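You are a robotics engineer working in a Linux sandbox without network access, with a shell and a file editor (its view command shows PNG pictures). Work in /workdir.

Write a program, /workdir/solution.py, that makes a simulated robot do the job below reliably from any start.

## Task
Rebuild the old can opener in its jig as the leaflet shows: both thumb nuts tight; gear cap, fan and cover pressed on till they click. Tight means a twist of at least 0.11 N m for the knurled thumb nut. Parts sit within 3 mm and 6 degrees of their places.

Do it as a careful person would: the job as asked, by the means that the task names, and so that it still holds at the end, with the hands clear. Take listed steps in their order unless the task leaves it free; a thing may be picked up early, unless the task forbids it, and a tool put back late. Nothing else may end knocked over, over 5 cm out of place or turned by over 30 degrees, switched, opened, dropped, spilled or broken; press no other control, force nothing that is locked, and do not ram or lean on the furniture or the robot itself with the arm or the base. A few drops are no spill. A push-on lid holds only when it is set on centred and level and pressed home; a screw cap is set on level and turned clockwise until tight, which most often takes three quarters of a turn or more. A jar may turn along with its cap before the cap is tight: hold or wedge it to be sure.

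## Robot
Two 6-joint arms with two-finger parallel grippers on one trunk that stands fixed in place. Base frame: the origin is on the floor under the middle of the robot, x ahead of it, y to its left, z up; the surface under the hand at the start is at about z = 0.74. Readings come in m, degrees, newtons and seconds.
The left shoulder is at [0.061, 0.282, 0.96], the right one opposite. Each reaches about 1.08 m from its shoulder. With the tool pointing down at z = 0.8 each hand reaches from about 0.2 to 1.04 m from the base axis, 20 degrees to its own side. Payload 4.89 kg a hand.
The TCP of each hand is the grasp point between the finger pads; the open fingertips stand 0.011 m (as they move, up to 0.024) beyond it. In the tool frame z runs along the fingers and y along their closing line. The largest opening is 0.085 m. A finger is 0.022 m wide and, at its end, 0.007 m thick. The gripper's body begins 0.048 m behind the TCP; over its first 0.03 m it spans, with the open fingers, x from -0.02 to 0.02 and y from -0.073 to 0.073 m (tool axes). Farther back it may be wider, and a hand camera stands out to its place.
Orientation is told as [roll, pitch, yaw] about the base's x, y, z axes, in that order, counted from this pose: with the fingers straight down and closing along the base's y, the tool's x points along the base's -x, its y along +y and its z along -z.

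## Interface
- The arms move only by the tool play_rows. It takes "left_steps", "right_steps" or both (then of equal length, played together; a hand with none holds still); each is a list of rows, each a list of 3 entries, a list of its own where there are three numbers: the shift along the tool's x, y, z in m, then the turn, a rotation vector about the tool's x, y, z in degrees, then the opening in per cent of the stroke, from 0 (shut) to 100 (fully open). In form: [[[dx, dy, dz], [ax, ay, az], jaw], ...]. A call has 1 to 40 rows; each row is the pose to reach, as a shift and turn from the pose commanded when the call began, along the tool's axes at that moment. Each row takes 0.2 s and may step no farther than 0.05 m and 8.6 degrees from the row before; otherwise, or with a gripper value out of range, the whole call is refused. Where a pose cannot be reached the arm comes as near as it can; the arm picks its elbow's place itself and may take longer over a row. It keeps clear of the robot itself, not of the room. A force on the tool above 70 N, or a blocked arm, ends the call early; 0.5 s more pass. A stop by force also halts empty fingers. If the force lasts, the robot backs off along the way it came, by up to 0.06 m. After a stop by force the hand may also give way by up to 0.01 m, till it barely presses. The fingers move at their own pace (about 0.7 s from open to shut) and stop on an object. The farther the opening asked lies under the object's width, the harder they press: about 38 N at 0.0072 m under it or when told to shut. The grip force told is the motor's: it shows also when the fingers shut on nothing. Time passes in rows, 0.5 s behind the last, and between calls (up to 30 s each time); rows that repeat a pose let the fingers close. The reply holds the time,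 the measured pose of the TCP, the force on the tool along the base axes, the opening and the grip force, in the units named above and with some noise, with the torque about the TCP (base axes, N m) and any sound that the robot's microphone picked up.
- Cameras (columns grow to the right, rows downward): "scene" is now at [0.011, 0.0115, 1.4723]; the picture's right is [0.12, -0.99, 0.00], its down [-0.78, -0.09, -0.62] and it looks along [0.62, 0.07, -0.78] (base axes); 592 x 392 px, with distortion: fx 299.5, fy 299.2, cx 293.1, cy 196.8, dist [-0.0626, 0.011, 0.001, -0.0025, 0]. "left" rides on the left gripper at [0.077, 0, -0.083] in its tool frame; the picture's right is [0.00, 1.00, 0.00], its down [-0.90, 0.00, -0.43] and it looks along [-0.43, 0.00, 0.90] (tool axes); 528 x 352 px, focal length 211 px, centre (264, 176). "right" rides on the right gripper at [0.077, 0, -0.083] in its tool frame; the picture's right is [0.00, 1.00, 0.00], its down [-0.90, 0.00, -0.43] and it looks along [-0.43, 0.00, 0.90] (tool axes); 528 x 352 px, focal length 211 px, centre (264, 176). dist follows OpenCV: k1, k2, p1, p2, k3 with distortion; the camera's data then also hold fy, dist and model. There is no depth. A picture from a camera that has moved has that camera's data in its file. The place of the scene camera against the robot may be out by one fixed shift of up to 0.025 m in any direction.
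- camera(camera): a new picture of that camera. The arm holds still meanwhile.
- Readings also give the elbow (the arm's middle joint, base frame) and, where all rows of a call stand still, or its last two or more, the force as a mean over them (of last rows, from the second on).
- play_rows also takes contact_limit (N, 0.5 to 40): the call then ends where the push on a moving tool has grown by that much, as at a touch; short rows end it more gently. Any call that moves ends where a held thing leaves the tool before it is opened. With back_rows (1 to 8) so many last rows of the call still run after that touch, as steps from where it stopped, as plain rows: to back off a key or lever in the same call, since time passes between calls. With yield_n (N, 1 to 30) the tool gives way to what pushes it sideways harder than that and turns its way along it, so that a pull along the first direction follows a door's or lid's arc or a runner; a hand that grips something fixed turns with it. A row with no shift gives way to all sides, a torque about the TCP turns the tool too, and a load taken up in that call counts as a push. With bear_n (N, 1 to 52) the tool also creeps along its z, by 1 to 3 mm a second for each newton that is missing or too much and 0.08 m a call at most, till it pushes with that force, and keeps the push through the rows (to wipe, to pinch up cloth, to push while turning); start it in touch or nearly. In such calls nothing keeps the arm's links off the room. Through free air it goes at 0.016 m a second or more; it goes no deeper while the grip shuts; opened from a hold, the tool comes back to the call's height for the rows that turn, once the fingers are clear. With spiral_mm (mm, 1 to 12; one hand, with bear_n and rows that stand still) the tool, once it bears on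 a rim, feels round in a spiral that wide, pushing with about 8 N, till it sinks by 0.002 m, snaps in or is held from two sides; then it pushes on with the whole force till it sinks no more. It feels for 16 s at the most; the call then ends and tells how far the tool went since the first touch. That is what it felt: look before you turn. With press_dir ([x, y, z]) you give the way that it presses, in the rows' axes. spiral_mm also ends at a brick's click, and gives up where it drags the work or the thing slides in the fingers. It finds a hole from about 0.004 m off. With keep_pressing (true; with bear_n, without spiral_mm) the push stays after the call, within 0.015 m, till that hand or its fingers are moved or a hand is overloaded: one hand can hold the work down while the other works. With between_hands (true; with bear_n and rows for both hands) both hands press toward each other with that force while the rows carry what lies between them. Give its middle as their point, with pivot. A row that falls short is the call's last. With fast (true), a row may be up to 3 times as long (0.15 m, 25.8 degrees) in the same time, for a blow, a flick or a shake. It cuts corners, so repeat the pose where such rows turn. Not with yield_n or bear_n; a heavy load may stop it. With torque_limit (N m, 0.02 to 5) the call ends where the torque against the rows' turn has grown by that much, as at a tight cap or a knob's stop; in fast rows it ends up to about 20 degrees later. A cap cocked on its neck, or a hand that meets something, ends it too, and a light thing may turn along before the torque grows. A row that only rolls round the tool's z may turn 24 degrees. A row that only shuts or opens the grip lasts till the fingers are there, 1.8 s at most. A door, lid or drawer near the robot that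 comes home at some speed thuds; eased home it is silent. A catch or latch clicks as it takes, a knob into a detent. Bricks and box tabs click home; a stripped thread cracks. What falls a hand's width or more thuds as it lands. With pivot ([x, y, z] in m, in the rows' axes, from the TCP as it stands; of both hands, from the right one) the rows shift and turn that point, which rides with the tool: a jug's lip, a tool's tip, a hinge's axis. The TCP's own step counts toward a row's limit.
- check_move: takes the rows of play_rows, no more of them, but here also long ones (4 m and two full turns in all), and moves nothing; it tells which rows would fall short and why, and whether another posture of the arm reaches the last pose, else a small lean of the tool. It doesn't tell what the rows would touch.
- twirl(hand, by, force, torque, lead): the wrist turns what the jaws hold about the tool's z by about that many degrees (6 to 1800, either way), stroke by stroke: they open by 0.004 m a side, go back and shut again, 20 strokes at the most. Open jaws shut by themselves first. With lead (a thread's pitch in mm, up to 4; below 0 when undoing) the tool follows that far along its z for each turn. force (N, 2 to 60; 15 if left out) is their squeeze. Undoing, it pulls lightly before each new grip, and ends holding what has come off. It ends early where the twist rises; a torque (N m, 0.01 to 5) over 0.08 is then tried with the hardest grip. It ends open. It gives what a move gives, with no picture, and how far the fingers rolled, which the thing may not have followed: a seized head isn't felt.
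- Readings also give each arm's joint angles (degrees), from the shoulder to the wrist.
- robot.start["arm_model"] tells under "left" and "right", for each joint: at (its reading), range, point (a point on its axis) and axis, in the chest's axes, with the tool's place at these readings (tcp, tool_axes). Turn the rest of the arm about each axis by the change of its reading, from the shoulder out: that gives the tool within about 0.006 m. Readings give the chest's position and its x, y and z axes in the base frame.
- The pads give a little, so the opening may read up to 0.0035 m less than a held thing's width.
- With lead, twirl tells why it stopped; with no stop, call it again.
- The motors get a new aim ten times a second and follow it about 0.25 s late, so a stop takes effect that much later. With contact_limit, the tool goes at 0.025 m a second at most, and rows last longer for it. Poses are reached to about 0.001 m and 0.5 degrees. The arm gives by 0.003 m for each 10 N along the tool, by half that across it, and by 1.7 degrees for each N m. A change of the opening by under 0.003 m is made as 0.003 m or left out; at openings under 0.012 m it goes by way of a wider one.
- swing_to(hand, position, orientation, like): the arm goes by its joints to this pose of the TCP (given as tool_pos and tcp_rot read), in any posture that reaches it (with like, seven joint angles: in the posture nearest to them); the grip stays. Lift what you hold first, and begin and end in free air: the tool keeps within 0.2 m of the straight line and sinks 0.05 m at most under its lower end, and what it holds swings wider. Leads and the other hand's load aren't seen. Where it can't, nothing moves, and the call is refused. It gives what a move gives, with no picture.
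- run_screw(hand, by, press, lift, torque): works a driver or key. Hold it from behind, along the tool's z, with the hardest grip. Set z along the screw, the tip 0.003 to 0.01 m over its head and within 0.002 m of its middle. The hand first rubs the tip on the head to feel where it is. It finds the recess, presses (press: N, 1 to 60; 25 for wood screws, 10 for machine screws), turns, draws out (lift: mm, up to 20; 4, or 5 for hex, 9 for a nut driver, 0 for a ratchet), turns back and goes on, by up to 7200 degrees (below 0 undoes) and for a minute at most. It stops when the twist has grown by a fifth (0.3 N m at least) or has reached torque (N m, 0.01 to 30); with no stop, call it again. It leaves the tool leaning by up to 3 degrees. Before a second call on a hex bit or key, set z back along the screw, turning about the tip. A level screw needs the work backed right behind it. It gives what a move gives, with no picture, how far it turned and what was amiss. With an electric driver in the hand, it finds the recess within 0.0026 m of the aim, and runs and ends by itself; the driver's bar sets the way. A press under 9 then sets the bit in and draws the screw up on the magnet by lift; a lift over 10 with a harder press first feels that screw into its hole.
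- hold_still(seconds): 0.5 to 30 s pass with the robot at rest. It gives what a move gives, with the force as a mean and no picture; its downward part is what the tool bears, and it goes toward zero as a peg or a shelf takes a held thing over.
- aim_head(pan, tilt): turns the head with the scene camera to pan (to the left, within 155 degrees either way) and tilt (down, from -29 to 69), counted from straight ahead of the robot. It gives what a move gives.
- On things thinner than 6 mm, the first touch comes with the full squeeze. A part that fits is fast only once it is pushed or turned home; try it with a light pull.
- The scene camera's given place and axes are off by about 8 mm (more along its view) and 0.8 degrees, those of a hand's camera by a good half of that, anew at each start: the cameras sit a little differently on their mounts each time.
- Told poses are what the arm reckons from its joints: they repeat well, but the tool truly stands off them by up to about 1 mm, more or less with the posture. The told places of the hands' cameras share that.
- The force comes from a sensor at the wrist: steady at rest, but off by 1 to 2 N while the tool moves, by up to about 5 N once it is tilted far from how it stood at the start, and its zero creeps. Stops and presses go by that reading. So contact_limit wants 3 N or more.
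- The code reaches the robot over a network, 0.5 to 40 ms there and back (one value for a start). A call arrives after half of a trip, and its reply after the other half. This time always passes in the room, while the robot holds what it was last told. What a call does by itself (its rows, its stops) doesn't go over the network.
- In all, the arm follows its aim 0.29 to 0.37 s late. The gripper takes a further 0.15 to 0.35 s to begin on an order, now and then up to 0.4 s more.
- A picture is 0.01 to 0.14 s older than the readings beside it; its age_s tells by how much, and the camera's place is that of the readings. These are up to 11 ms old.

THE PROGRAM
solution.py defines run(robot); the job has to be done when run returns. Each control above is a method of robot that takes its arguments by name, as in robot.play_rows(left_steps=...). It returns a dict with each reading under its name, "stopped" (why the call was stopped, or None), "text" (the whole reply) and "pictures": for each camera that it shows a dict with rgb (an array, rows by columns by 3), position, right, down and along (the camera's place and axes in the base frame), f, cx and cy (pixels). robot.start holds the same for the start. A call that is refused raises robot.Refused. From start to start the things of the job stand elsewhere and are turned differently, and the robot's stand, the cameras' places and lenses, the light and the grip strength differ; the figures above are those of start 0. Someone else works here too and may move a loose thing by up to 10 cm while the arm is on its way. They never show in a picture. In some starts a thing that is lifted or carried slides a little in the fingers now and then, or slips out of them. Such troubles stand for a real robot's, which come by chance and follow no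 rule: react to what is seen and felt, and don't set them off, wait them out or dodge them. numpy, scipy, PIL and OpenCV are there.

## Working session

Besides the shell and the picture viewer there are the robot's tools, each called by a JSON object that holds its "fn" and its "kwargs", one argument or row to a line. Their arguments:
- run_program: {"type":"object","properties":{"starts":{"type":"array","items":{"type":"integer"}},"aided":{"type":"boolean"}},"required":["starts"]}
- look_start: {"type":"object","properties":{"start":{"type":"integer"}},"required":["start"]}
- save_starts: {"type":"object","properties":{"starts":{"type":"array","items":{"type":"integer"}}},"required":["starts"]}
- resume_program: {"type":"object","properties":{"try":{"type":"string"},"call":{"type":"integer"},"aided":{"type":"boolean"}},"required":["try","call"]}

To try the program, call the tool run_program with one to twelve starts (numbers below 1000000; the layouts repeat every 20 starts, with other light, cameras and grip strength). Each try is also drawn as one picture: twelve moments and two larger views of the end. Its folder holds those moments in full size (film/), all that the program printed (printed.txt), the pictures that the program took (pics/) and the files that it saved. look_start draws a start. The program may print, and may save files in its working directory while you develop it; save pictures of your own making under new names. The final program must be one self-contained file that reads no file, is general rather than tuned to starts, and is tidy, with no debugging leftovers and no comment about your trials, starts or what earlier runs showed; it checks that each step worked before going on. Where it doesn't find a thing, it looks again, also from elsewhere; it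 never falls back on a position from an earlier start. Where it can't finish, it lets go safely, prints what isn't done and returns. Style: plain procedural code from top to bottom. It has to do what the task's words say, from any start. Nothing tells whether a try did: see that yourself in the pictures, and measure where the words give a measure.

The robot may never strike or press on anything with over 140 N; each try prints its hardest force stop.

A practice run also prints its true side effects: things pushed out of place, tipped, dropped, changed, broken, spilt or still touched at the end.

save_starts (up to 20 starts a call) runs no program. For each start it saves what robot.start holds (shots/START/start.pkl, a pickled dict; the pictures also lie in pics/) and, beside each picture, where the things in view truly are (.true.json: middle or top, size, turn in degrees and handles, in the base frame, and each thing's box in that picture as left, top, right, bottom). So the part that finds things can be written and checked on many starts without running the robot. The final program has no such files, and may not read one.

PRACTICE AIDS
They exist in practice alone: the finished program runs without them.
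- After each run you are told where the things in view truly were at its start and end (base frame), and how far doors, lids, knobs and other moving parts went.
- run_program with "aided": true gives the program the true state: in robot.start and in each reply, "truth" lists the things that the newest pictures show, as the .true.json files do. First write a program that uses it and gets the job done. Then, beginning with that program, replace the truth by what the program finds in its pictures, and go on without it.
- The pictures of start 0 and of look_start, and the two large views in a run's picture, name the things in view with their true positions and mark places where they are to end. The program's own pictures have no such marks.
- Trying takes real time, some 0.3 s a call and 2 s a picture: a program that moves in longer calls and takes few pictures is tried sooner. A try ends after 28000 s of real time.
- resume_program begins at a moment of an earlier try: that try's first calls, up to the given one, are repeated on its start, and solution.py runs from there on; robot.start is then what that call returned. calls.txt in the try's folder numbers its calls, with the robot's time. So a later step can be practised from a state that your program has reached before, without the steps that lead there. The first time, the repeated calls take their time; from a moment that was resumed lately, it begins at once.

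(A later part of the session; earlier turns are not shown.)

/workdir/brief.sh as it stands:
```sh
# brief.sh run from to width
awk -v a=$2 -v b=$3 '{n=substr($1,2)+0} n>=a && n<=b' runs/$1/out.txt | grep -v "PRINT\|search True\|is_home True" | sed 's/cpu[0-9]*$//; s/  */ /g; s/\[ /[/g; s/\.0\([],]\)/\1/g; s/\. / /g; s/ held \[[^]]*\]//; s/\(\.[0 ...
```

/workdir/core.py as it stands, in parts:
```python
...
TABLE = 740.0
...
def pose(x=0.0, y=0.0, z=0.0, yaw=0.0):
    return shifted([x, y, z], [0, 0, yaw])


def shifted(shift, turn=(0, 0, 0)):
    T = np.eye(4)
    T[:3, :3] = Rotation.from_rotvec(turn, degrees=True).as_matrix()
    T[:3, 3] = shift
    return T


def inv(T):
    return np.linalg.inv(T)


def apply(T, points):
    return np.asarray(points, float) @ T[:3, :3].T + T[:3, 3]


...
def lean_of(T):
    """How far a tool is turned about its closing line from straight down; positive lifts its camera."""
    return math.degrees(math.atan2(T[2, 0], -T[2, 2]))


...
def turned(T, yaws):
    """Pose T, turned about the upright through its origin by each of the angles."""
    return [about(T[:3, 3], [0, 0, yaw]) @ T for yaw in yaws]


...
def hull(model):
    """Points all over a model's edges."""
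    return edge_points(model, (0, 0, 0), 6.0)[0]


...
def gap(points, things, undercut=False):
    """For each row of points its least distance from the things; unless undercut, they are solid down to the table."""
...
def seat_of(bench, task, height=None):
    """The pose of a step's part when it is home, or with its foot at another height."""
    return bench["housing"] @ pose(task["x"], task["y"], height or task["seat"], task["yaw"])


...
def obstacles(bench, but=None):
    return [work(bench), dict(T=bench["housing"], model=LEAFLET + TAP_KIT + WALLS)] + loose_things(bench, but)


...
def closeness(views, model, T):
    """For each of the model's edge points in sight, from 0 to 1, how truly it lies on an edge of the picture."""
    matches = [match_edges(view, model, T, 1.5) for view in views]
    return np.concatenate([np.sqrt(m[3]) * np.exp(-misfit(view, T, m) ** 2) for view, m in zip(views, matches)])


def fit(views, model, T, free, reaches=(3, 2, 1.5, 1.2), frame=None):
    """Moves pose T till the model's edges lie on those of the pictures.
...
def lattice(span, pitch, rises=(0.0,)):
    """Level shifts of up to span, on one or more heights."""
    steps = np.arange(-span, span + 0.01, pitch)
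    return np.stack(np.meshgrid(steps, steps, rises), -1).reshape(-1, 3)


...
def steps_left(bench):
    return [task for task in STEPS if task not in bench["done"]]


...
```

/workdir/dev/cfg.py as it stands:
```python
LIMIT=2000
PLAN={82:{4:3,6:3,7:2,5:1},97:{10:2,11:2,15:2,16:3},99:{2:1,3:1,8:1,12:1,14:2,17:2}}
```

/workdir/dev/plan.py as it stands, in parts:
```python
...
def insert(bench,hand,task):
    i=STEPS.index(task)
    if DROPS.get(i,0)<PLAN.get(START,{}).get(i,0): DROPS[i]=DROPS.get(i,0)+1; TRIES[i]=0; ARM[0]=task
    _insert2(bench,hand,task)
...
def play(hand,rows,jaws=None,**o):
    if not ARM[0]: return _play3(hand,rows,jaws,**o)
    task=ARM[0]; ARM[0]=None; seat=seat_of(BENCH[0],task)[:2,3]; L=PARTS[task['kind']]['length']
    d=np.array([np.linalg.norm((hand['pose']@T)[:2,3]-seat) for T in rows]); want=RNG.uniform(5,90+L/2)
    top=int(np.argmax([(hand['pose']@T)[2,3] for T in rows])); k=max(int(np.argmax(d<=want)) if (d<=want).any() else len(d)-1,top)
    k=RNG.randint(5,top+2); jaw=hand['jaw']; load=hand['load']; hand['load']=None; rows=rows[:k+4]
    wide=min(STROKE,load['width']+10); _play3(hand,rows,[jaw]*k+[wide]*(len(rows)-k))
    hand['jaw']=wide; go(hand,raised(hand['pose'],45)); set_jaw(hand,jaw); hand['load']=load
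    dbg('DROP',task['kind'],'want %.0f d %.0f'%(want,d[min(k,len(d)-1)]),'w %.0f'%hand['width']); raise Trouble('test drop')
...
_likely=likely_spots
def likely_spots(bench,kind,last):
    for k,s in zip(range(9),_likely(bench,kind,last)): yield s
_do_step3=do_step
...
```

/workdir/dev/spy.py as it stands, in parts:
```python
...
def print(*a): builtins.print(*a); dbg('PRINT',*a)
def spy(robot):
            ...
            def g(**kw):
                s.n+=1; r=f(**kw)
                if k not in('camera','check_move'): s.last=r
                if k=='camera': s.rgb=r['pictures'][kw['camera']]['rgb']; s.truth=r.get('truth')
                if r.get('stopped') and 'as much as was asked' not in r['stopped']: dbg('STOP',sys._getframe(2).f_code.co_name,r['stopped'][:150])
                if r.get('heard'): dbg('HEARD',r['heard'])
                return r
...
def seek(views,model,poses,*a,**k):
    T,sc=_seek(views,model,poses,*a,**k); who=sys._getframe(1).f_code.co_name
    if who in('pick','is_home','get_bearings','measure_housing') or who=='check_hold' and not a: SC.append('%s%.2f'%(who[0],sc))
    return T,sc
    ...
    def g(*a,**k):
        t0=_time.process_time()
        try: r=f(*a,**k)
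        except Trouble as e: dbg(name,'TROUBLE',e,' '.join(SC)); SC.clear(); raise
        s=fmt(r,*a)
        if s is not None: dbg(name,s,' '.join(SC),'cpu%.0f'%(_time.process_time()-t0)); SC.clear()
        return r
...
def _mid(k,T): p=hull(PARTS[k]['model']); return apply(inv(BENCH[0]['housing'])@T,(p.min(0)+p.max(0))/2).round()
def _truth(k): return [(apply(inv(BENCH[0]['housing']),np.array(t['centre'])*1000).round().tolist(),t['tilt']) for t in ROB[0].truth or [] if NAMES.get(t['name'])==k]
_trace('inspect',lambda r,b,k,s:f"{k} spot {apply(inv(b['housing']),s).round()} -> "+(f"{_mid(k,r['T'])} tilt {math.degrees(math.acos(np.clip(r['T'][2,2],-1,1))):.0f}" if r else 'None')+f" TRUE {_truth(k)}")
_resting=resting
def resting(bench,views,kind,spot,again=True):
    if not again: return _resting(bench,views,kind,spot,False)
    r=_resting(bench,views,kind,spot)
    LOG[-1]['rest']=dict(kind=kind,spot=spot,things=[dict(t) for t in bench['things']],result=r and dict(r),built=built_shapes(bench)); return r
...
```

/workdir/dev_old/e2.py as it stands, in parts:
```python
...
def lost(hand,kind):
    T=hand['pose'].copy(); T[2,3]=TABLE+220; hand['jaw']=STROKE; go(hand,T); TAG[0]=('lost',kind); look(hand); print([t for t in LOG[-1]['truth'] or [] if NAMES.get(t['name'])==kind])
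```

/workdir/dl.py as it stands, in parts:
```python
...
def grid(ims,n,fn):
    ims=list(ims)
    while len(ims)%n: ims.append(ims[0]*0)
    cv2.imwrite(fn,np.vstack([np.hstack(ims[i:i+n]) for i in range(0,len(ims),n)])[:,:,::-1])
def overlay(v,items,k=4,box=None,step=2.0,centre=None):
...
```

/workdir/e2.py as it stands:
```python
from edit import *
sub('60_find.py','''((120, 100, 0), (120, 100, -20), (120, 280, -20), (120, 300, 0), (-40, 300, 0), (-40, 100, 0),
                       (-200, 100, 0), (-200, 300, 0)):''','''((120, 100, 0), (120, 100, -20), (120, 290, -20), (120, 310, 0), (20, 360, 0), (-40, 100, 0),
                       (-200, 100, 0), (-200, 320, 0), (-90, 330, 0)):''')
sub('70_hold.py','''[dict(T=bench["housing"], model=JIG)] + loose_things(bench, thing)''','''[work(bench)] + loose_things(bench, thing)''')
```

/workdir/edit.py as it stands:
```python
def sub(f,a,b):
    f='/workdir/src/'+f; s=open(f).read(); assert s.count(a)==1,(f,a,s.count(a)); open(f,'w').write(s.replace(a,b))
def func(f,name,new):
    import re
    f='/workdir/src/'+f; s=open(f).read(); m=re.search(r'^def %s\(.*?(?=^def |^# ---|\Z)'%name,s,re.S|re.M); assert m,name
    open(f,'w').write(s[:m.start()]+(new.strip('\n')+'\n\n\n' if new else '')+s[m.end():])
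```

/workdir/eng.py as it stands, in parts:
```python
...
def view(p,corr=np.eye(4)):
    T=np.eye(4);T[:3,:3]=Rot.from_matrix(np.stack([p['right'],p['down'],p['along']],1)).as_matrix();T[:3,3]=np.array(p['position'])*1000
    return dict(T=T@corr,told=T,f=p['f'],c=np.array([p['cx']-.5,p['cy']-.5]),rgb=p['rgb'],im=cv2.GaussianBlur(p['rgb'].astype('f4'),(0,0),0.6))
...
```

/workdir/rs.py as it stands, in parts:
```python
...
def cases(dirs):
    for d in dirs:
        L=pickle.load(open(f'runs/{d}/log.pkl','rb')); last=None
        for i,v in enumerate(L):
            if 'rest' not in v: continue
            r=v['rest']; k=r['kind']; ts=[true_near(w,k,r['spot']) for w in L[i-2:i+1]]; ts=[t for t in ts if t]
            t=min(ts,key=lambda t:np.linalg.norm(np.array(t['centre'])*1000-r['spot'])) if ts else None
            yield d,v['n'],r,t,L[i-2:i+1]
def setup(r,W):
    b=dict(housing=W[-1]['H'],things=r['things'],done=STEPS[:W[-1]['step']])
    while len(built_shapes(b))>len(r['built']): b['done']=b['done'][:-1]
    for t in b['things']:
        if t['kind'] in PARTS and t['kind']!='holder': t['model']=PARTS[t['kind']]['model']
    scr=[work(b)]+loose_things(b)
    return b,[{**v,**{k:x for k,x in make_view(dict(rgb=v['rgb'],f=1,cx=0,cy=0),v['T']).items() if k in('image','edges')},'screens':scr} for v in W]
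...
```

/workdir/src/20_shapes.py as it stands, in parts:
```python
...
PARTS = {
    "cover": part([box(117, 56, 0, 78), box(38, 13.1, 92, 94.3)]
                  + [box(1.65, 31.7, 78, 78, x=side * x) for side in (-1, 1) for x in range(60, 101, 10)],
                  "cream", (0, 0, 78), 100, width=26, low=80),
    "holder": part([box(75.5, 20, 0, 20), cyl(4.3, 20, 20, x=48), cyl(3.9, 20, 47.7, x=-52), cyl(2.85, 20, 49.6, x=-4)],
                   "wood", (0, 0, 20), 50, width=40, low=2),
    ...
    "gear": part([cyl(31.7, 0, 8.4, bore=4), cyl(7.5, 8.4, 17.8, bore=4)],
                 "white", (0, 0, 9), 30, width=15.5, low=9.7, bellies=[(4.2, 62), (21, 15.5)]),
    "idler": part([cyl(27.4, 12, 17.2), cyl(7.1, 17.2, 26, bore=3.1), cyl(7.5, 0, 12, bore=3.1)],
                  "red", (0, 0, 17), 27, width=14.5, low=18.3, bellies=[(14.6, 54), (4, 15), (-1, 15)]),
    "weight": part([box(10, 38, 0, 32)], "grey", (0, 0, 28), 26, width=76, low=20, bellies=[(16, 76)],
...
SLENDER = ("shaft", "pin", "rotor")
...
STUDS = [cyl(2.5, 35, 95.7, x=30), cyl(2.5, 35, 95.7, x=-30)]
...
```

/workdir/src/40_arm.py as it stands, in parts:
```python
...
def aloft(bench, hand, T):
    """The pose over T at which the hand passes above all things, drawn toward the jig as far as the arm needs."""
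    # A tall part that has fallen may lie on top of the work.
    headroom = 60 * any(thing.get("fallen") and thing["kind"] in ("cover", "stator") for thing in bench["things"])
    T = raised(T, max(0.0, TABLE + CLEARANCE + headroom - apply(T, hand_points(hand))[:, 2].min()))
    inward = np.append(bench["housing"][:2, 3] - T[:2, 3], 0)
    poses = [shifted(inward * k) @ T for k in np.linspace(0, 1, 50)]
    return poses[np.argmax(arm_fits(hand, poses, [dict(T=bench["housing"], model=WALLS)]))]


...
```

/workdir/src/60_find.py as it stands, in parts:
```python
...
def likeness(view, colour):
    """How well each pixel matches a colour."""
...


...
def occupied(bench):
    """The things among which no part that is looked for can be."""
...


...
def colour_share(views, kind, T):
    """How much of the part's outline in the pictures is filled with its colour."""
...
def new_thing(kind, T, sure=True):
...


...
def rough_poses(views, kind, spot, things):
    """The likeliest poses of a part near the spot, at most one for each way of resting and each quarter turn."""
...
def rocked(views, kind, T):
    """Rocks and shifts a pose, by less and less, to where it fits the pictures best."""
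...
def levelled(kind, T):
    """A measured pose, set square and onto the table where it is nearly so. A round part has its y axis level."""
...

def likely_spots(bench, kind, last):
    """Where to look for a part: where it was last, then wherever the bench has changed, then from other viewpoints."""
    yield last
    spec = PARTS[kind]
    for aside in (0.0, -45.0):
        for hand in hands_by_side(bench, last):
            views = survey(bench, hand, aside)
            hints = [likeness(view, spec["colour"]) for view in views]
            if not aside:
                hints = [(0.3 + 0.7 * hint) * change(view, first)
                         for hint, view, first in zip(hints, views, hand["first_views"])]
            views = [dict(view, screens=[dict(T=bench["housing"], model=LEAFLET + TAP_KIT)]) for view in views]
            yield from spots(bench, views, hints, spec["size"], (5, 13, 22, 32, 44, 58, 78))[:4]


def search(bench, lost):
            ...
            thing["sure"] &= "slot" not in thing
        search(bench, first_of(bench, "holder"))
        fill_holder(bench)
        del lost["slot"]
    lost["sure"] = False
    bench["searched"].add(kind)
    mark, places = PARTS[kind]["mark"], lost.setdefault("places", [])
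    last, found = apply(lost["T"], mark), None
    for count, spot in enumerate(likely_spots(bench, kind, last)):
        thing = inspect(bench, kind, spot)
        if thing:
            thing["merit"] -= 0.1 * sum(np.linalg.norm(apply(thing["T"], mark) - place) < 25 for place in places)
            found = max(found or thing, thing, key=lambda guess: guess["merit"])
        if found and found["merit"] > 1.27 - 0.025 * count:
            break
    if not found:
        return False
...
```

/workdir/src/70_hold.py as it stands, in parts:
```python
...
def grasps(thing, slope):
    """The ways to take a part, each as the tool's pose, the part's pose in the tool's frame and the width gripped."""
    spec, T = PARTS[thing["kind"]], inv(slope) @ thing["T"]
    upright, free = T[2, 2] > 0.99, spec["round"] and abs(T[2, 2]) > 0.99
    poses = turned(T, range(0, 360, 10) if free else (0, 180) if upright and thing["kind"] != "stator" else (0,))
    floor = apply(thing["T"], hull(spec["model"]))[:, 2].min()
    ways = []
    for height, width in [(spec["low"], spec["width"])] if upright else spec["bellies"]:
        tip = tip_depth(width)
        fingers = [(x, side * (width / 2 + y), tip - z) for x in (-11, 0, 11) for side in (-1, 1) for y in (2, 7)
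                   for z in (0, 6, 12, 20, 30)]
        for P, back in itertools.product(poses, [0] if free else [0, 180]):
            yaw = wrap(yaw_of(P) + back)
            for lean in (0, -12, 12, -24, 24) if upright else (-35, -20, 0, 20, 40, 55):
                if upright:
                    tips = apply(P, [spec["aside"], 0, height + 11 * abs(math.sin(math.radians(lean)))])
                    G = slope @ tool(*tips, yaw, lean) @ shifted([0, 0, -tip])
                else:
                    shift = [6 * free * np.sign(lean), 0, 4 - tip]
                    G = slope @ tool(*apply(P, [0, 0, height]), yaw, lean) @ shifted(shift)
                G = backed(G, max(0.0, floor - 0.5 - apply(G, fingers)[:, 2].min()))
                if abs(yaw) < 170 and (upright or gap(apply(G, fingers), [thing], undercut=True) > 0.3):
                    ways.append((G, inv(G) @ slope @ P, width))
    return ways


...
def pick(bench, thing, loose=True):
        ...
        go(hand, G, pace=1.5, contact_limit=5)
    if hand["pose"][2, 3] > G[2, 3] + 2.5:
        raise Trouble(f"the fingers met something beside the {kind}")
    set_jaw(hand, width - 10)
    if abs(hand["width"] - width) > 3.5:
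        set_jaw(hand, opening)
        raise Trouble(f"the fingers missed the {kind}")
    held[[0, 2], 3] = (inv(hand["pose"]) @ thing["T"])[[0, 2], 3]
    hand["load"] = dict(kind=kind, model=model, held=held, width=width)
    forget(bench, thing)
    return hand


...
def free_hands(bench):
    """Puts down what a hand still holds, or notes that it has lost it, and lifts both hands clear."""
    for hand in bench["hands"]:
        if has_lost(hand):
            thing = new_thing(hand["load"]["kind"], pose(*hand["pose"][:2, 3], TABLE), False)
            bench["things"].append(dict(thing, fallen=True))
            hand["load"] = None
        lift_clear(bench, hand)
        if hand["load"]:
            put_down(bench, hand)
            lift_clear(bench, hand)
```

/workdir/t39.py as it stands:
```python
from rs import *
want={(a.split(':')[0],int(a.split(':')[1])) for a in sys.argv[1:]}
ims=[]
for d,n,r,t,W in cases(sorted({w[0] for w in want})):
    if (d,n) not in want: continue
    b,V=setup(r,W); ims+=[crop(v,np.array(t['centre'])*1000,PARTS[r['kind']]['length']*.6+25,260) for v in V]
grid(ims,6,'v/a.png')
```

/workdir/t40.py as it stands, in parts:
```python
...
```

View /workdir/v/a.png

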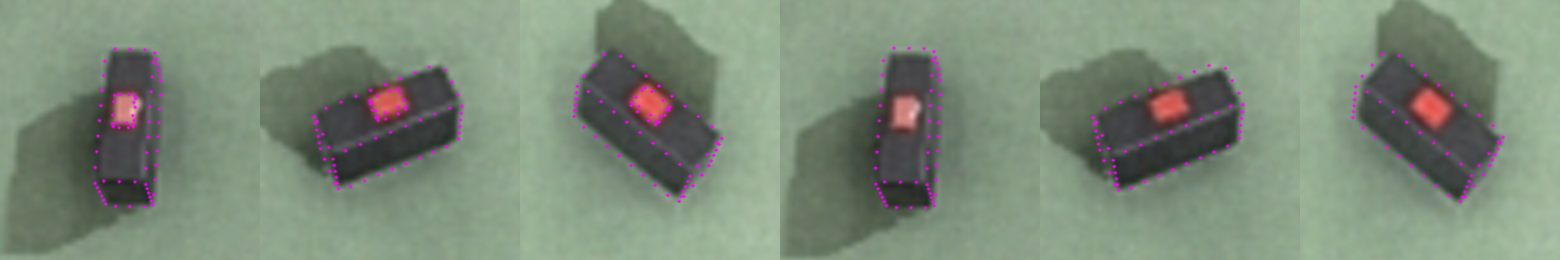

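```bash
cd /workdir && cat > /tmp/e.py <<'E'
import sys; sys.path.insert(0,'/workdir')
from edit import *
f='60_find.py'
func(f,'resting','''def fitted_poses(bench, views, kind, spot):
    """Poses in which a part may rest near the spot, on the table or on other things, each with how well it fits."""
    spec, things = PARTS[kind], obstacles(bench)
    model, mark, length = spec["model"], spec["mark"], spec["length"]
    near = [cv2.dilate(likeness(view, spec["colour"]), np.ones((7, 7), np.uint8)) for view in views]
    tinted = [dict(view, edges=view["edges"] * np.clip(3 * n, 0.3, 1)[..., None]) for view, n in zip(views, near)]
    rough = rough_poses(tinted, kind, spot, things)
    if length > 60:
        rough = [seek(views, model, turned(T, (-2, -1, 0, 1, 2)), lattice(length // 17, 1.0))[0] for T in rough]
    leaning = [rocked(tinted, kind, T) for T in rough if gap(apply(T, hull(model)) * [1, 1, 0], things) < 3]
    seat = seat_of(bench, steps_left(bench)[0])
    seated = [seat] * int(kind == steps_left(bench)[0]["kind"] and np.linalg.norm((apply(seat, mark) - spot)[:2]) < 20)
    taken = occupied(bench) + [dict(T=bench["housing"], model=STUDS)] * (kind in SLENDER)
    guesses = []
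    for T, give in [(T, 0) for T in rough + seated] + [(T, 3) for T in rough + leaning]:
        T = levelled(kind, fit(views, model, T, (2, 2, 2, give, give, 3), frame=shifted(apply(T, mark))))
        T = fit(views, model, T, (2, 2, 0, 0, 0, 3), (1.5, 1.2), shifted(apply(T, mark)))
        if gap(apply(T, mark)[None], taken) > 1.5 and colour_share(views, kind, T) > spec["share"]:
            guesses.append((T, (closeness(views, model, T) - 0.3 - 0.02 * give).sum()))
    return guesses


def resting(bench, views, kind, spot):
    """A part that rests near the spot in any way, with how truly it matches the pictures; or None."""
    model, mark = PARTS[kind]["model"], PARTS[kind]["mark"]
    guesses = fitted_poses(bench, views, kind, spot)
    if not guesses:
        return None
    place = apply(max(guesses, key=lambda guess: guess[1])[0], mark)
    if np.linalg.norm((place - spot)[:2]) > 12:
        guesses += fitted_poses(bench, views, kind, place)
    T = max(guesses, key=lambda guess: guess[1])[0]
    merit = seek(views, model, [T], step=2.0)[1] + closeness(views, model, T).mean()
    return dict(new_thing(kind, T), merit=merit) if merit > 1.06 else None
''')
sub(f,'''def likely_spots(bench, kind, last):
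    """Where to look for a part: where it was last, then wherever the bench has changed, then from other viewpoints."""
    yield last
    spec = PARTS[kind]
''','''def likely_spots(bench, lost):
    """Where to look for a part: where it stood or was lost, where the bench has changed, then from other viewpoints."""
    spec = PARTS[lost["kind"]]
    last = apply(lost["T"], spec["mark"])
    known = [last]
    if "fallen" in lost and np.linalg.norm((lost["fallen"] - last)[:2]) > 25:
        known.append(np.append(lost["fallen"][:2], last[2]))
    yield from known
''')
sub(f,'likely_spots(bench, kind, last)):','likely_spots(bench, lost)):')
f='70_hold.py'
sub(f,'''            thing = new_thing(hand["load"]["kind"], pose(*hand["pose"][:2, 3], TABLE), False)
            bench["things"].append(dict(thing, fallen=True))
''','''            thing = new_thing(hand["load"]["kind"], hand["load"]["origin"], False)
            bench["things"].append(dict(thing, fallen=hand["pose"][:3, 3]))
''')
sub(f,'held=held, width=width)','held=held, width=width, origin=thing["T"])')
sub(f,'''                if abs(yaw) < 170 and (upright or gap(apply(G, fingers), [thing], undercut=True) > 0.3):
''','''                clear = upright or gap(apply(G, fingers), [thing], undercut=True) > 0.3
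                if clear and abs(yaw) < 170 and -36 < lean_of(G) < 56:
''')
sub('40_arm.py','thing.get("fallen") and thing','"fallen" in thing and thing')
f='20_shapes.py'
sub(f,'[(4.2, 62), (21, 15.5)]','[(4.2, 62)]'); sub(f,'(4, 15), (-1, 15)]','(4, 15)]')
s=open('/workdir/dev/spy.py').read()
s=s.replace("def resting(bench,views,kind,spot,again=True):\n    if not again: return _resting(bench,views,kind,spot,False)\n","def resting(bench,views,kind,spot):\n")
s=s.replace("""+(f"{_mid(k,r['T'])} tilt""","""+(f"m{r['merit']:.2f} {_mid(k,r['T'])} tilt""")
open('/workdir/dev/spy.py','w').write(s)
s=open('/workdir/dev/plan.py').read()
s=s.replace("def likely_spots(bench,kind,last):","def likely_spots(bench,lost):").replace("zip(range(9),_likely(bench,kind,last))","zip(range(14),_likely(bench,lost))")
open('/workdir/dev/plan.py','w').write(s)
E
python3 /tmp/e.py && python3 mk.py && (python3 t40.py 031_start97:459 031_start97:87 031_start99:462 031_start99:476 > o1 & python3 t40.py 030_start78:321 030_start78:343 030_start78:332 >o2; wait; cat o1 o2)
```

```text
start97:87 bush ('WRONG', (0.41231056256177157), (2.8, 21, 0)) 9s merit 1.59 grasp -19 left open 29 yaw 45 lean 7 slant 24 at [-0. -0. 13.] 0.2s
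start97:459 switch ('ok', (26.276224995230947), (1.1, 0, 0)) 2s merit 1.46 grasp 17 right open 39 yaw 24 lean 0 slant 0 at [ 7. -0. 12.] 0.0s
start99:462 gear ('ok', (15.078739579791808), (1.5, 30, 29)) 31s merit 1.45 grasp -5 left open 67 yaw 83 lean -0 slant -30 at [2. 0. 1.] 0.2s
start99:476 gear ('ok', (0.8490291803775516), (1.7, 30, 29)) 16s merit 1.45 grasp -11 left open 67 yaw 80 lean -0 slant -30 at [ 2. -0.  1.] 0.2s
start78:321 idler ('ok', (32.937061192522904), (1.8, 157, 154)) 37s merit 1.51 grasp -91 left open 20 yaw -22 lean 33 slant -125 at [ 7. -0.  1.] 0.4s
start78:332 idler ('ok', (31.84058802384069), (1.3, 152, 153)) 36s merit 1.51 grasp -84 left open 20 yaw -33 lean 30 slant -125 at [ 7. -0.  1.] 0.4s
start78:343 idler ('WRONG', (9.006728048632384), (2.2, 31, 152)) 18s merit 1.47 grasp -17 left open 26 yaw -46 lean 3 slant 24 at [ 0. -0. 23.] 0.2s
```

```bash
cd /workdir && cat > t41.py <<'E'
from rs import *
ims=[]
for d,n,r,t,W in cases(['031_start97']):
    if n in(87,):
        b,V=setup(r,W); k='bush'; m=PARTS[k]['model']; G=sorted(fitted_poses(b,V,k,r['spot']),key=lambda g:-g[1])
        for T,s in G[:7]: cl=closeness(V,m,T); print(apply(inv(b['housing']),T[:3,3]),T[2,2].round(2),round(s),len(cl),cl.mean().round(2))
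        ims+=[overlay(v,[(m,T)],6,(260,260),step=1.5) for T in (G[0][0],[T for T,s in G if T[2,2]>.999][0]) for v in V]
grid(ims,6,'v/a.png')
E
python3 t41.py
```

```text
[ 5.48  0.65 17.29] 0.93 68 160 0.79
[ 0.36 -0.22 16.52] 1.0 67 140 0.78
[ 0.44 -0.12 16.14] 1.0 67 140 0.78
[ 5.24  2.04 17.16] 0.93 65 161 0.77
[ 5.25  0.35 17.02] 0.94 65 154 0.78
[ 0.44 -0.13 16.12] 1.0 60 140 0.79
[-0.26 -0.06 32.67] -1.0 57 216 0.56
```

View /workdir/v/a.png

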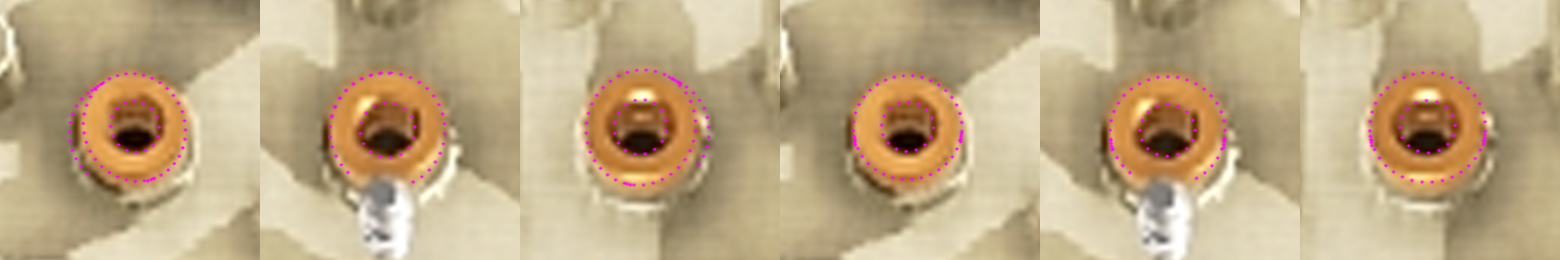

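```bash
cd /workdir && sed -i 's/0.3 - 0.02 \* give/0.3 - 0.03 * give/' src/60_find.py && python3 - <<'E'
s=open('/workdir/dev/plan.py').read()
s=s.replace("k=RNG.randint(5,top+2);","k=RNG.randint(top-2,top+3); k=min(k,len(rows)-2);")
open('/workdir/dev/plan.py','w').write(s)
open('/workdir/dev/cfg.py','w').write("LIMIT=1900\nPLAN={101:{0:1,2:2,3:2,5:2},104:{4:2,6:3,8:2},110:{12:2,14:3,17:2},115:{2:1,7:2,11:2,17:2}}\n")
E
python3 mk.py dev/spy.py dev/plan.py dev/cfg.py
```

```text
(no output)
```

{"fn": "run_program", "kwargs": {
  "starts": [101,104,110,115],
  "aided": true
}}

```text
start 101: the program ran to its end; ended at 2309 s after 813 calls; force stops 0; side effects: none; picture: runs/032_start101/film.png
truly, at the start (base frame, m): bronze bush middle [0.369, 0.257, 0.747], turned -69.0 degrees; bronze bush middle [0.726, 0.163, 0.747], turned -37.0 degrees; thick drive shaft middle [0.597, 0.395, 0.766], turned -105.0 degrees; thin idler pin middle [0.584, 0.349, 0.767], turned -105.0 degrees; large drive gear middle [0.466, 0.239, 0.749], turned 156.0 degrees; red idler gear middle [0.461, 0.491, 0.753], turned -15.0 degrees; motor rotor middle [0.75, 0.381, 0.782], turned 29.0 degrees; brass spacer middle [0.629, -0.106, 0.75], turned 129.0 degrees; brass spacer middle [0.666, -0.298, 0.75], turned -63.0 degrees; motor stator middle [0.475, -0.19, 0.755], turned -2.0 degrees; bearing bridge middle [0.467, 0.085, 0.744], turned 171.0 degrees; micro switch block middle [0.537, -0.117, 0.751], turned -1.0 degrees; iron foot weight middle [0.719, -0.075, 0.756], turned 124.0 degrees; gear retaining cap middle [0.34, 0.311, 0.745], turned 45.0 degrees; knurled thumb nut middle [0.631, -0.191, 0.745], turned -127.0 degrees; knurled thumb nut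 middle [0.774, -0.195, 0.745], turned 9.0 degrees
truly, at the end (base frame, m): bronze bush middle [0.369, 0.257, 0.747], turned -69.0 degrees; bronze bush middle [0.816, 0.172, 0.749], turned 28.0 degrees; thick drive shaft middle [0.597, 0.395, 0.766], turned -105.0 degrees; large drive gear middle [0.466, 0.239, 0.749], turned 156.0 degrees; red idler gear middle [0.461, 0.491, 0.753], turned -15.0 degrees; motor rotor middle [0.75, 0.381, 0.782], turned 29.0 degrees; brass spacer middle [0.629, -0.106, 0.75], turned 129.0 degrees; brass spacer middle [0.666, -0.298, 0.75], turned -63.0 degrees; motor stator middle [0.475, -0.19, 0.755], turned -2.0 degrees; bearing bridge middle [0.467, 0.085, 0.744], turned 171.0 degrees; micro switch block middle [0.537, -0.117, 0.751], turned -1.0 degrees; iron foot weight middle [0.719, -0.075, 0.756], turned 124.0 degrees; gear retaining cap middle [0.34, 0.311, 0.745], turned 45.0 degrees; knurled thumb nut middle [0.631, -0.191, 0.745], turned -127.0 degrees; knurled thumb nut middle [0.774, -0.195, 0.745], turned 9.0 degrees; blue cooling fan middle [0.735, -0.002, 0.746], turned 175.0 degrees
test drop
there is no room to take the bush
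there is no room to take the bush
there is no room to take the bush
there is no room to take the bush
there is no room to take the bush
there is no room to take the bush
there is no room to take the bush
Not done: bush, bush, shaft, pin, gear, cap, idler, rotor, spacer, spacer, stator, bridge, nut, nut, fan, switch, weight, cover.

start 104: the program ran to its end; ended at 1064 s after 542 calls; force stops 0; side effects: none; picture: runs/032_start104/film.png
truly, at the start (base frame, m): bronze bush middle [0.655, 0.387, 0.747], turned 6.0 degrees; bronze bush middle [0.722, 0.302, 0.747], turned 30.0 degrees; thick drive shaft middle [0.658, 0.3, 0.766], turned -91.0 degrees; large drive gear middle [0.743, 0.21, 0.749], turned -92.0 degrees; red idler gear middle [0.825, 0.002, 0.753], turned 109.0 degrees; motor rotor middle [0.833, -0.082, 0.782], turned 70.0 degrees; brass spacer middle [0.505, -0.299, 0.75], turned -118.0 degrees; brass spacer middle [0.704, -0.318, 0.75], turned 34.0 degrees; motor stator middle [0.457, -0.036, 0.755], turned -5.0 degrees; bearing bridge middle [0.788, -0.236, 0.744], turned -79.0 degrees; micro switch block middle [0.641, -0.451, 0.751], turned -83.0 degrees; iron foot weight middle [0.606, -0.209, 0.756], turned 120.0 degrees; gear retaining cap middle [0.458, 0.05, 0.745], turned 46.0 degrees; knurled thumb nut middle [0.774, -0.309, 0.745], turned 134.0 degrees; knurled thumb nut middle [0.472, -0.166, 0.745], turned -134.0 degrees; blue cooling fan middle [0.682, -0.271, 0.746], turned -102.0 degrees
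truly, at the end (base frame, m): can opener cover middle [0.659, 0.0, 0.818], turned -90.0 degrees; shaft holder middle [0.657, 0.248, 0.75], turned -91.0 degrees; knurled bonnet nut middle [0.6, -0.495, 0.748], turned -90.0 degrees; blue cartridge middle [0.6, -0.565, 0.774], turned -90.0 degrees; knurled bonnet nut middle [0.67, -0.495, 0.748], turned -90.0 degrees; domed spout nut middle [0.75, -0.46, 0.753], turned -90.0 degrees; red cartridge middle [0.6, -0.62, 0.774], turned -90.0 degrees; cartridge holder middle [0.6, -0.62, 0.746], turned -90.0 degrees; acrylic knob middle [0.745, -0.53, 0.756], turned -90.0 degrees; rubber valve seat middle [0.68, -0.615, 0.746], turned -90.0 degrees; spray diverter middle [0.6, -0.675, 0.761], turned -90.0 degrees
The bush is in its place.
the bush is not where it was
The bush is in its place.
The shaft is in its place.
The pin is in its place.
test drop
test drop
The gear is in its place.
The cap has clicked home.
test drop
test drop
test drop
The idler is in its place.
The rotor is in its place.
test drop
test drop
The spacer is in its place.
The spacer is in its place.
The stator is in its place.
The bridge is in its place.
The nut is in its place.
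The nut is in its place.
The fan has clicked home.
The switch is in its place.
The weight is in its place.
The cover has clicked home.
The can opener is rebuilt.

start 110: the program ran to its end; ended at 1929 s after 846 calls; force stops 0; side effects: none; picture: runs/032_start110/film.png
truly, at the start (base frame, m): bronze bush middle [0.517, -0.046, 0.747], turned 25.0 degrees; bronze bush middle [0.78, 0.162, 0.747], turned -100.0 degrees; thick drive shaft middle [0.6, 0.315, 0.766], turned -53.0 degrees; thin idler pin middle [0.629, 0.277, 0.767], turned -53.0 degrees; large drive gear middle [0.515, 0.122, 0.749], turned -24.0 degrees; red idler gear middle [0.713, 0.404, 0.753], turned 8.0 degrees; motor rotor middle [0.484, 0.305, 0.782], turned -55.0 degrees; brass spacer middle [0.446, 0.003, 0.75], turned -140.0 degrees; brass spacer middle [0.765, -0.147, 0.75], turned -1.0 degrees; motor stator middle [0.648, -0.263, 0.755], turned -21.0 degrees; bearing bridge middle [0.741, -0.292, 0.744], turned 147.0 degrees; micro switch block middle [0.829, -0.174, 0.751], turned 173.0 degrees; iron foot weight middle [0.799, -0.026, 0.756], turned -179.0 degrees; gear retaining cap middle [0.731, 0.326, 0.745], turned 90.0 degrees; knurled thumb nut middle [0.515, -0.453, 0.745], turned -60.0 degrees; knurled thumb nut middle [0.73, -0.186, 0.745], turned 159.0 degrees
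truly, at the end (base frame, m): large drive gear middle [0.66, 0.072, 0.781], turned -24.0 degrees; red idler gear middle [0.66, 0.034, 0.784], turned 8.0 degrees; motor rotor middle [0.66, 0.0, 0.798], turned -54.0 degrees; brass spacer middle [0.629, 0.001, 0.784], turned -133.0 degrees; motor stator middle [0.66, -0.016, 0.809], turned -90.0 degrees; bearing bridge middle [0.66, 0.001, 0.818], turned -90.0 degrees; micro switch block middle [0.659, -0.07, 0.767], turned -91.0 degrees; iron foot weight middle [0.66, -0.096, 0.772], turned 90.0 degrees; gear retaining cap middle [0.66, 0.073, 0.799], turned 90.0 degrees; knurled thumb nut middle [0.629, 0.001, 0.832], turned -61.0 degrees; knurled thumb nut middle [0.689, 0.001, 0.832], turned 179.0 degrees; blue cooling fan middle [0.66, 0.001, 0.837], turned 16.0 degrees; can opener cover middle [0.912, 0.3, 0.787], turned -94.0 degrees; shaft holder middle [0.631, 0.274, 0.75], turned -53.0 degrees; knurled bonnet nut middle [0.6, -0.495, 0.748], turned -90.0 degrees; blue cartridge middle [0.6, -0.565, 0.774], turned -90.0 degrees
The bush is in its place.
The bush is in its place.
The shaft is in its place.
The pin is in its place.
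The gear is in its place.
The cap has clicked home.
The idler is in its place.
The rotor is in its place.
The spacer is in its place.
The spacer is in its place.
The stator is in its place.
The bridge is in its place.
test drop
test drop
The nut is in its place.
The nut is in its place.
test drop
test drop
test drop
The fan has clicked home.
The switch is in its place.
The weight is in its place.
Not done: cover.

start 115: the program ran to its end; ended at 1962 s after 874 calls; force stops 0; side effects: none; picture: runs/032_start115/film.png
truly, at the start (base frame, m): bronze bush middle [0.468, 0.245, 0.747], turned 148.0 degrees; bronze bush middle [0.469, 0.293, 0.747], turned 10.0 degrees; thick drive shaft middle [0.655, 0.288, 0.766], turned -95.0 degrees; large drive gear middle [0.828, 0.038, 0.749], turned -86.0 degrees; red idler gear middle [0.751, 0.217, 0.753], turned 160.0 degrees; motor rotor middle [0.484, 0.047, 0.782], turned 56.0 degrees; brass spacer middle [0.766, 0.056, 0.75], turned 142.0 degrees; brass spacer middle [0.561, -0.122, 0.75], turned 176.0 degrees; motor stator middle [0.439, -0.071, 0.755], turned 54.0 degrees; bearing bridge middle [0.703, -0.208, 0.744], turned -16.0 degrees; micro switch block middle [0.601, -0.223, 0.751], turned -175.0 degrees; iron foot weight middle [0.811, -0.06, 0.756], turned -100.0 degrees; gear retaining cap middle [0.796, 0.31, 0.745], turned 92.0 degrees; knurled thumb nut middle [0.793, -0.406, 0.745], turned 79.0 degrees; knurled thumb nut middle [0.82, -0.261, 0.745], turned -70.0 degrees; blue cooling fan middle [0.511, -0.186, 0.746], turned -122.0 degrees
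truly, at the end (base frame, m): bronze bush middle [0.66, -0.001, 0.764], turned 148.0 degrees; bronze bush middle [0.659, 0.071, 0.764], turned -30.0 degrees; thin idler pin middle [0.66, 0.032, 0.779], turned -99.0 degrees; large drive gear middle [0.5, 0.199, 0.754], turned -132.0 degrees; red idler gear middle [0.751, 0.217, 0.753], turned 160.0 degrees; motor rotor middle [0.484, 0.047, 0.782], turned 56.0 degrees; brass spacer middle [0.766, 0.056, 0.75], turned 142.0 degrees; brass spacer middle [0.561, -0.122, 0.75], turned 176.0 degrees; motor stator middle [0.439, -0.071, 0.755], turned 54.0 degrees; bearing bridge middle [0.703, -0.208, 0.744], turned -16.0 degrees; micro switch block middle [0.601, -0.223, 0.751], turned -175.0 degrees; iron foot weight middle [0.811, -0.06, 0.756], turned -100.0 degrees; gear retaining cap middle [0.42, 0.198, 0.745], turned 103.0 degrees; knurled thumb nut middle [0.793, -0.406, 0.745], turned 79.0 degrees; knurled thumb nut middle [0.82, -0.261, 0.745], turned -70.0 degrees; blue cooling fan middle [0.511, -0.186, 0.746], turned -122.0 degrees
The bush is in its place.
The bush is in its place.
test drop
The shaft is in its place.
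The pin is in its place.
The gear is in its place.
the cap does not click
The gear is in its place.
the fingers missed the gear
the gear slipped out of the fingers
the fingers missed the gear
the fingers missed the gear
the fingers missed the gear
the fingers missed the gear
the fingers missed the gear
Not done: gear, cap, idler, rotor, spacer, spacer, stator, bridge, nut, nut, fan, switch, weight, cover.
```

```bash
cd /workdir; sh brief.sh 032_start101 55 260 170 | grep -v "insert TROUBLE\|pick TROUBLE there" | head -14; echo;  sh brief.sh 032_start110 300 900 170 | awk '/step 17/,0' | grep -v "insert TROUBLE"; echo; sh brief.sh 032_start115 80 900 190 | grep -v "insert TROUBLE" | head -60
```

```text
#60 t100 pick bush left at [116.3 63.1 0 ] yaw 0 lean -0 w 17.7 
#61 t103 HEARD thud
#63 t106 DROP bush want 23 d 88 w 7
#69 t118 inspect bush spot [116 63 13.] -> None TRUE [([-241, 157, 7], 0), ([206, 73, 9], 90)] 
#75 t133 inspect bush spot [1 72 13.] -> None TRUE [([-241, 157, 7], 0), ([206, 73, 9], 90)] 
#99 t174 inspect bush spot [210 69 13.] -> m1.1 [204 70 17.] tilt 111 TRUE [([-241, 157, 7], 0), ([206, 73, 9], 90)] 
#105 t195 inspect bush spot [192 72 32.] -> m1.2 [203 72 16.] tilt 110 TRUE [([-241, 157, 7], 0), ([206, 73, 9], 90)] 
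#105 t195 draw_out TROUBLE there is no room to take the bush 
#111 t218 inspect bush spot [198 70 14.] -> m1.1 [207 73 13.] tilt 100 TRUE [([-241, 157, 7], 0), ([206, 73, 9], 90)] 
#117 t243 inspect bush spot [1 72 14.] -> None TRUE [([-241, 157, 7], 0), ([206, 73, 9], 90)] 
#141 t284 inspect bush spot [210 69 13.] -> m1.2 [206 72 9.] tilt 90 TRUE [([-241, 157, 7], 0), ([206, 73, 9], 90)] 
#147 t307 inspect bush spot [192 72 32.] -> m1.2 [205 73 13.] tilt 69 TRUE [([-241, 157, 7], 0), ([206, 73, 9], 90)] 
#153 t343 inspect bush spot [174 75 58.] -> m1.2 [203 72 15.] tilt 112 TRUE [([-241, 157, 7], 0), ([206, 73, 9], 90)] 
#153 t343 draw_out TROUBLE there is no room to take the bush 


#82 t142 === step 2 shaft
#88 t153 pick shaft left at [-4.2 287.2 4 ] yaw 5 lean -0 w 8.0 
#89 t157 HEARD thud
#91 t159 DROP shaft want 64 d 215 w 0
#97 t172 inspect shaft spot [-4 287 29.] -> None TRUE [([31, 283, 15], 123)] 
#103 t189 inspect shaft spot [-3 216 29.] -> None TRUE [([31, 283, 15], 123)] 
#127 t224 inspect shaft spot [21 285 22.] -> m1.3 [30 282 16.] tilt 127 TRUE [([31, 283, 15], 123)] 
#133 t241 pick shaft left at [47.8 280.2 3.1] yaw -8 lean 0 w 8.0 
#139 t260 put_down [-177.2 240.3 9.2] up 1.0 s9.2[0.8 -0.1 1.7] 
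#146 t275 inspect shaft spot [-177 240 34.] -> m1.5 [-177 240 22.] tilt 0 TRUE [([-177, 240, 22], 180)] 
#152 t286 pick shaft left at [-176.9 240.0 0 ] yaw 0 lean 0 w 8.0 
#156 t297 insert foot [0.0 71.5 15.8] w 8.0 H [659.4 -0.0] 0.0 m0.8 s15.9[0.6 0.4 0.6] 
#160 t302 === step 3 pin
#166 t312 pick pin left at [-8.4 239.9 4 ] yaw 4 lean 0 w 6.0 
#170 t323 insert foot [-0.1 33.1 16 ] w 6.0 H [659.6 -0.3] 0.1 m0.8 s16.0[0.2 0.2 0.5] 
#174 t329 === step 4 gear
#180 t338 pick gear left at [167.8 37.5 0 ] yaw -0 lean -0 w 16.0 
#185 t350 insert foot [-0.3 72.1 32.1] w 16.0 H [659.3 -0.0] -0.0 m0.8 s32.1[0.7 0.6 0.7] 
#189 t355 === step 5 cap
#195 t365 pick cap left at [136.7 309.4 0 ] yaw 0 lean 0 w 16.0 
#200 t376 insert foot [-0.0 71.7 53.4] w 16.0 H [659.3 -0.0] -0.0 m0.7 s53.5 
#206 t388 press False z 71.2 
#215 t411 put_down [-159.8 199.6 -2.5] up 1.0 s-2.5[0.7 0.2 0.1] 
#220 t423 pick gear left at [-0 72 32.] yaw 40 lean 0 w 16.0 
#227 t441 put_down [-159.4 200.3 10.1 ] up 1.0 s10.1[0.3 0 0.2] s10.1[0.6 0.2 0.1] 
#232 t454 pick shaft left at [-0 72 16.] yaw 40 lean 0 w 8.0 
#232 t454 === step 2 shaft
#240 t512 put_down [-160.5 279.5 43.7 ] up -1.0 s43.7[0.5 0.3 0.1] 
#247 t527 inspect shaft spot [-161 280 19.] -> m1.4 [-161 279 22.] tilt 0 TRUE [([-160, 280, 22], 180)] 
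#253 t539 pick shaft left at [-160.8 279.2 43.7 ] yaw -0 lean -35 w 8.0 
#261 t565 put_down [-152.3 239.7 17.4] up 0.0 s17.4[1.5 -0.2 2.3] 
#268 t580 inspect shaft spot [-177 240 18.] -> m1.4 [-174 239 4.] tilt 90 TRUE [([-174, 239, 4], 90)] 
#274 t591 pick shaft left at [-151.2 237.8 3.9 ] yaw -3 lean -35 w 8.0 
#281 t611 put_down [-176.2 183.6 13 ] up 1.0 s13.2[1 0.8 0.4] s13.0[1.1 0.5 0.4] 
#288 t627 inspect shaft spot [-176 184 38.] -> m1.2 [-209 188 4.] tilt 90 TRUE [([-208, 187, 9], 103)] 
#312 t660 inspect shaft spot [-192 198 13.] -> m1.2 [-209 187 7.] tilt 90 TRUE [([-208, 187, 9], 103)] 
#320 t672 pick shaft left at [-179.9 194.5 3.9 ] yaw 14 lean -35 w 8.0 
#327 t692 put_down [-175.7 184.1 9.4] up 1.0 s9.9[0.8 1 -0.2] s9.4[1.3 0.8 -0.1] 
#334 t708 inspect shaft spot [-176 184 34.] -> None TRUE [([-168, 188, 22], 12)] 
#358 t740 inspect shaft spot [-165 195 22.] -> None TRUE [([-168, 188, 22], 12)] 
#364 t754 inspect shaft spot [330 462 58.] -> None TRUE [] 
#370 t769 inspect shaft spot [303 429 78.] -> None TRUE [] 
#376 t782 inspect shaft spot [-180 201 58.] -> None TRUE [([-168, 188, 22], 12)] 
#401 t819 inspect shaft spot [-231 -69 22.] -> None TRUE [([-168, 188, 22], 12)] 
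#407 t838 inspect shaft spot [-213 -120 22.] -> None TRUE [([-168, 188, 22], 12)] 
#413 t859 inspect shaft spot [-267 -81 22.] -> None TRUE [([-168, 188, 22], 12)] 
#420 t883 inspect shaft spot [-183 36 78.] -> None TRUE [([-168, 188, 22], 12)] 
#444 t918 inspect shaft spot [81 6 5.] -> None TRUE [([-168, 188, 22], 12)] 
#451 t937 inspect shaft spot [-225 -30 32.] -> None TRUE [([-168, 188, 22], 12)] 
#458 t959 inspect shaft spot [-84 6 13.] -> None TRUE [([-168, 188, 22], 12)] 
#465 t977 inspect shaft spot [-243 -15 78.] -> None TRUE [([-168, 188, 22], 12)] 
#489 t1014 inspect shaft spot [81 -6 13.] -> None TRUE [] 
#489 t1014 search False 
#496 t1028 is_home False m0.6 i0.4 m0.6 i0.4 m0.7 i0.5 
#496 t1028 GAVE UP shaft the shaft is not to be found
#496 t1028 === step 4 gear
#503 t1044 inspect gear spot [-160 200 19.] -> m1.3 [-165 189 14.] tilt 0 TRUE [([-166, 189, 15], 11)] 
#509 t1057 pick gear left at [-165.3 189.3 5.3] yaw -0 lean -0 w 16.0 
#514 t1069 insert foot [-0.2 71.6 33.3] w 16.0 H [659.8 -0.5] -0.1 m0.8 s33.3[0.4 -0.1 0.4] 
#518 t1075 === step 5 cap
```

```bash
cd /workdir && sh brief.sh 032_start110 250 900 150 | awk '/step 12/,0' | grep -v "insert TROUBLE\|insert foot\|HEARD" | sed 's/(\[[-0-9]*, [-0-9]*, 92\], 0),* *//'; python3 t39.py 032_start101:141 032_start115:127
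```

```text
(no output)
```

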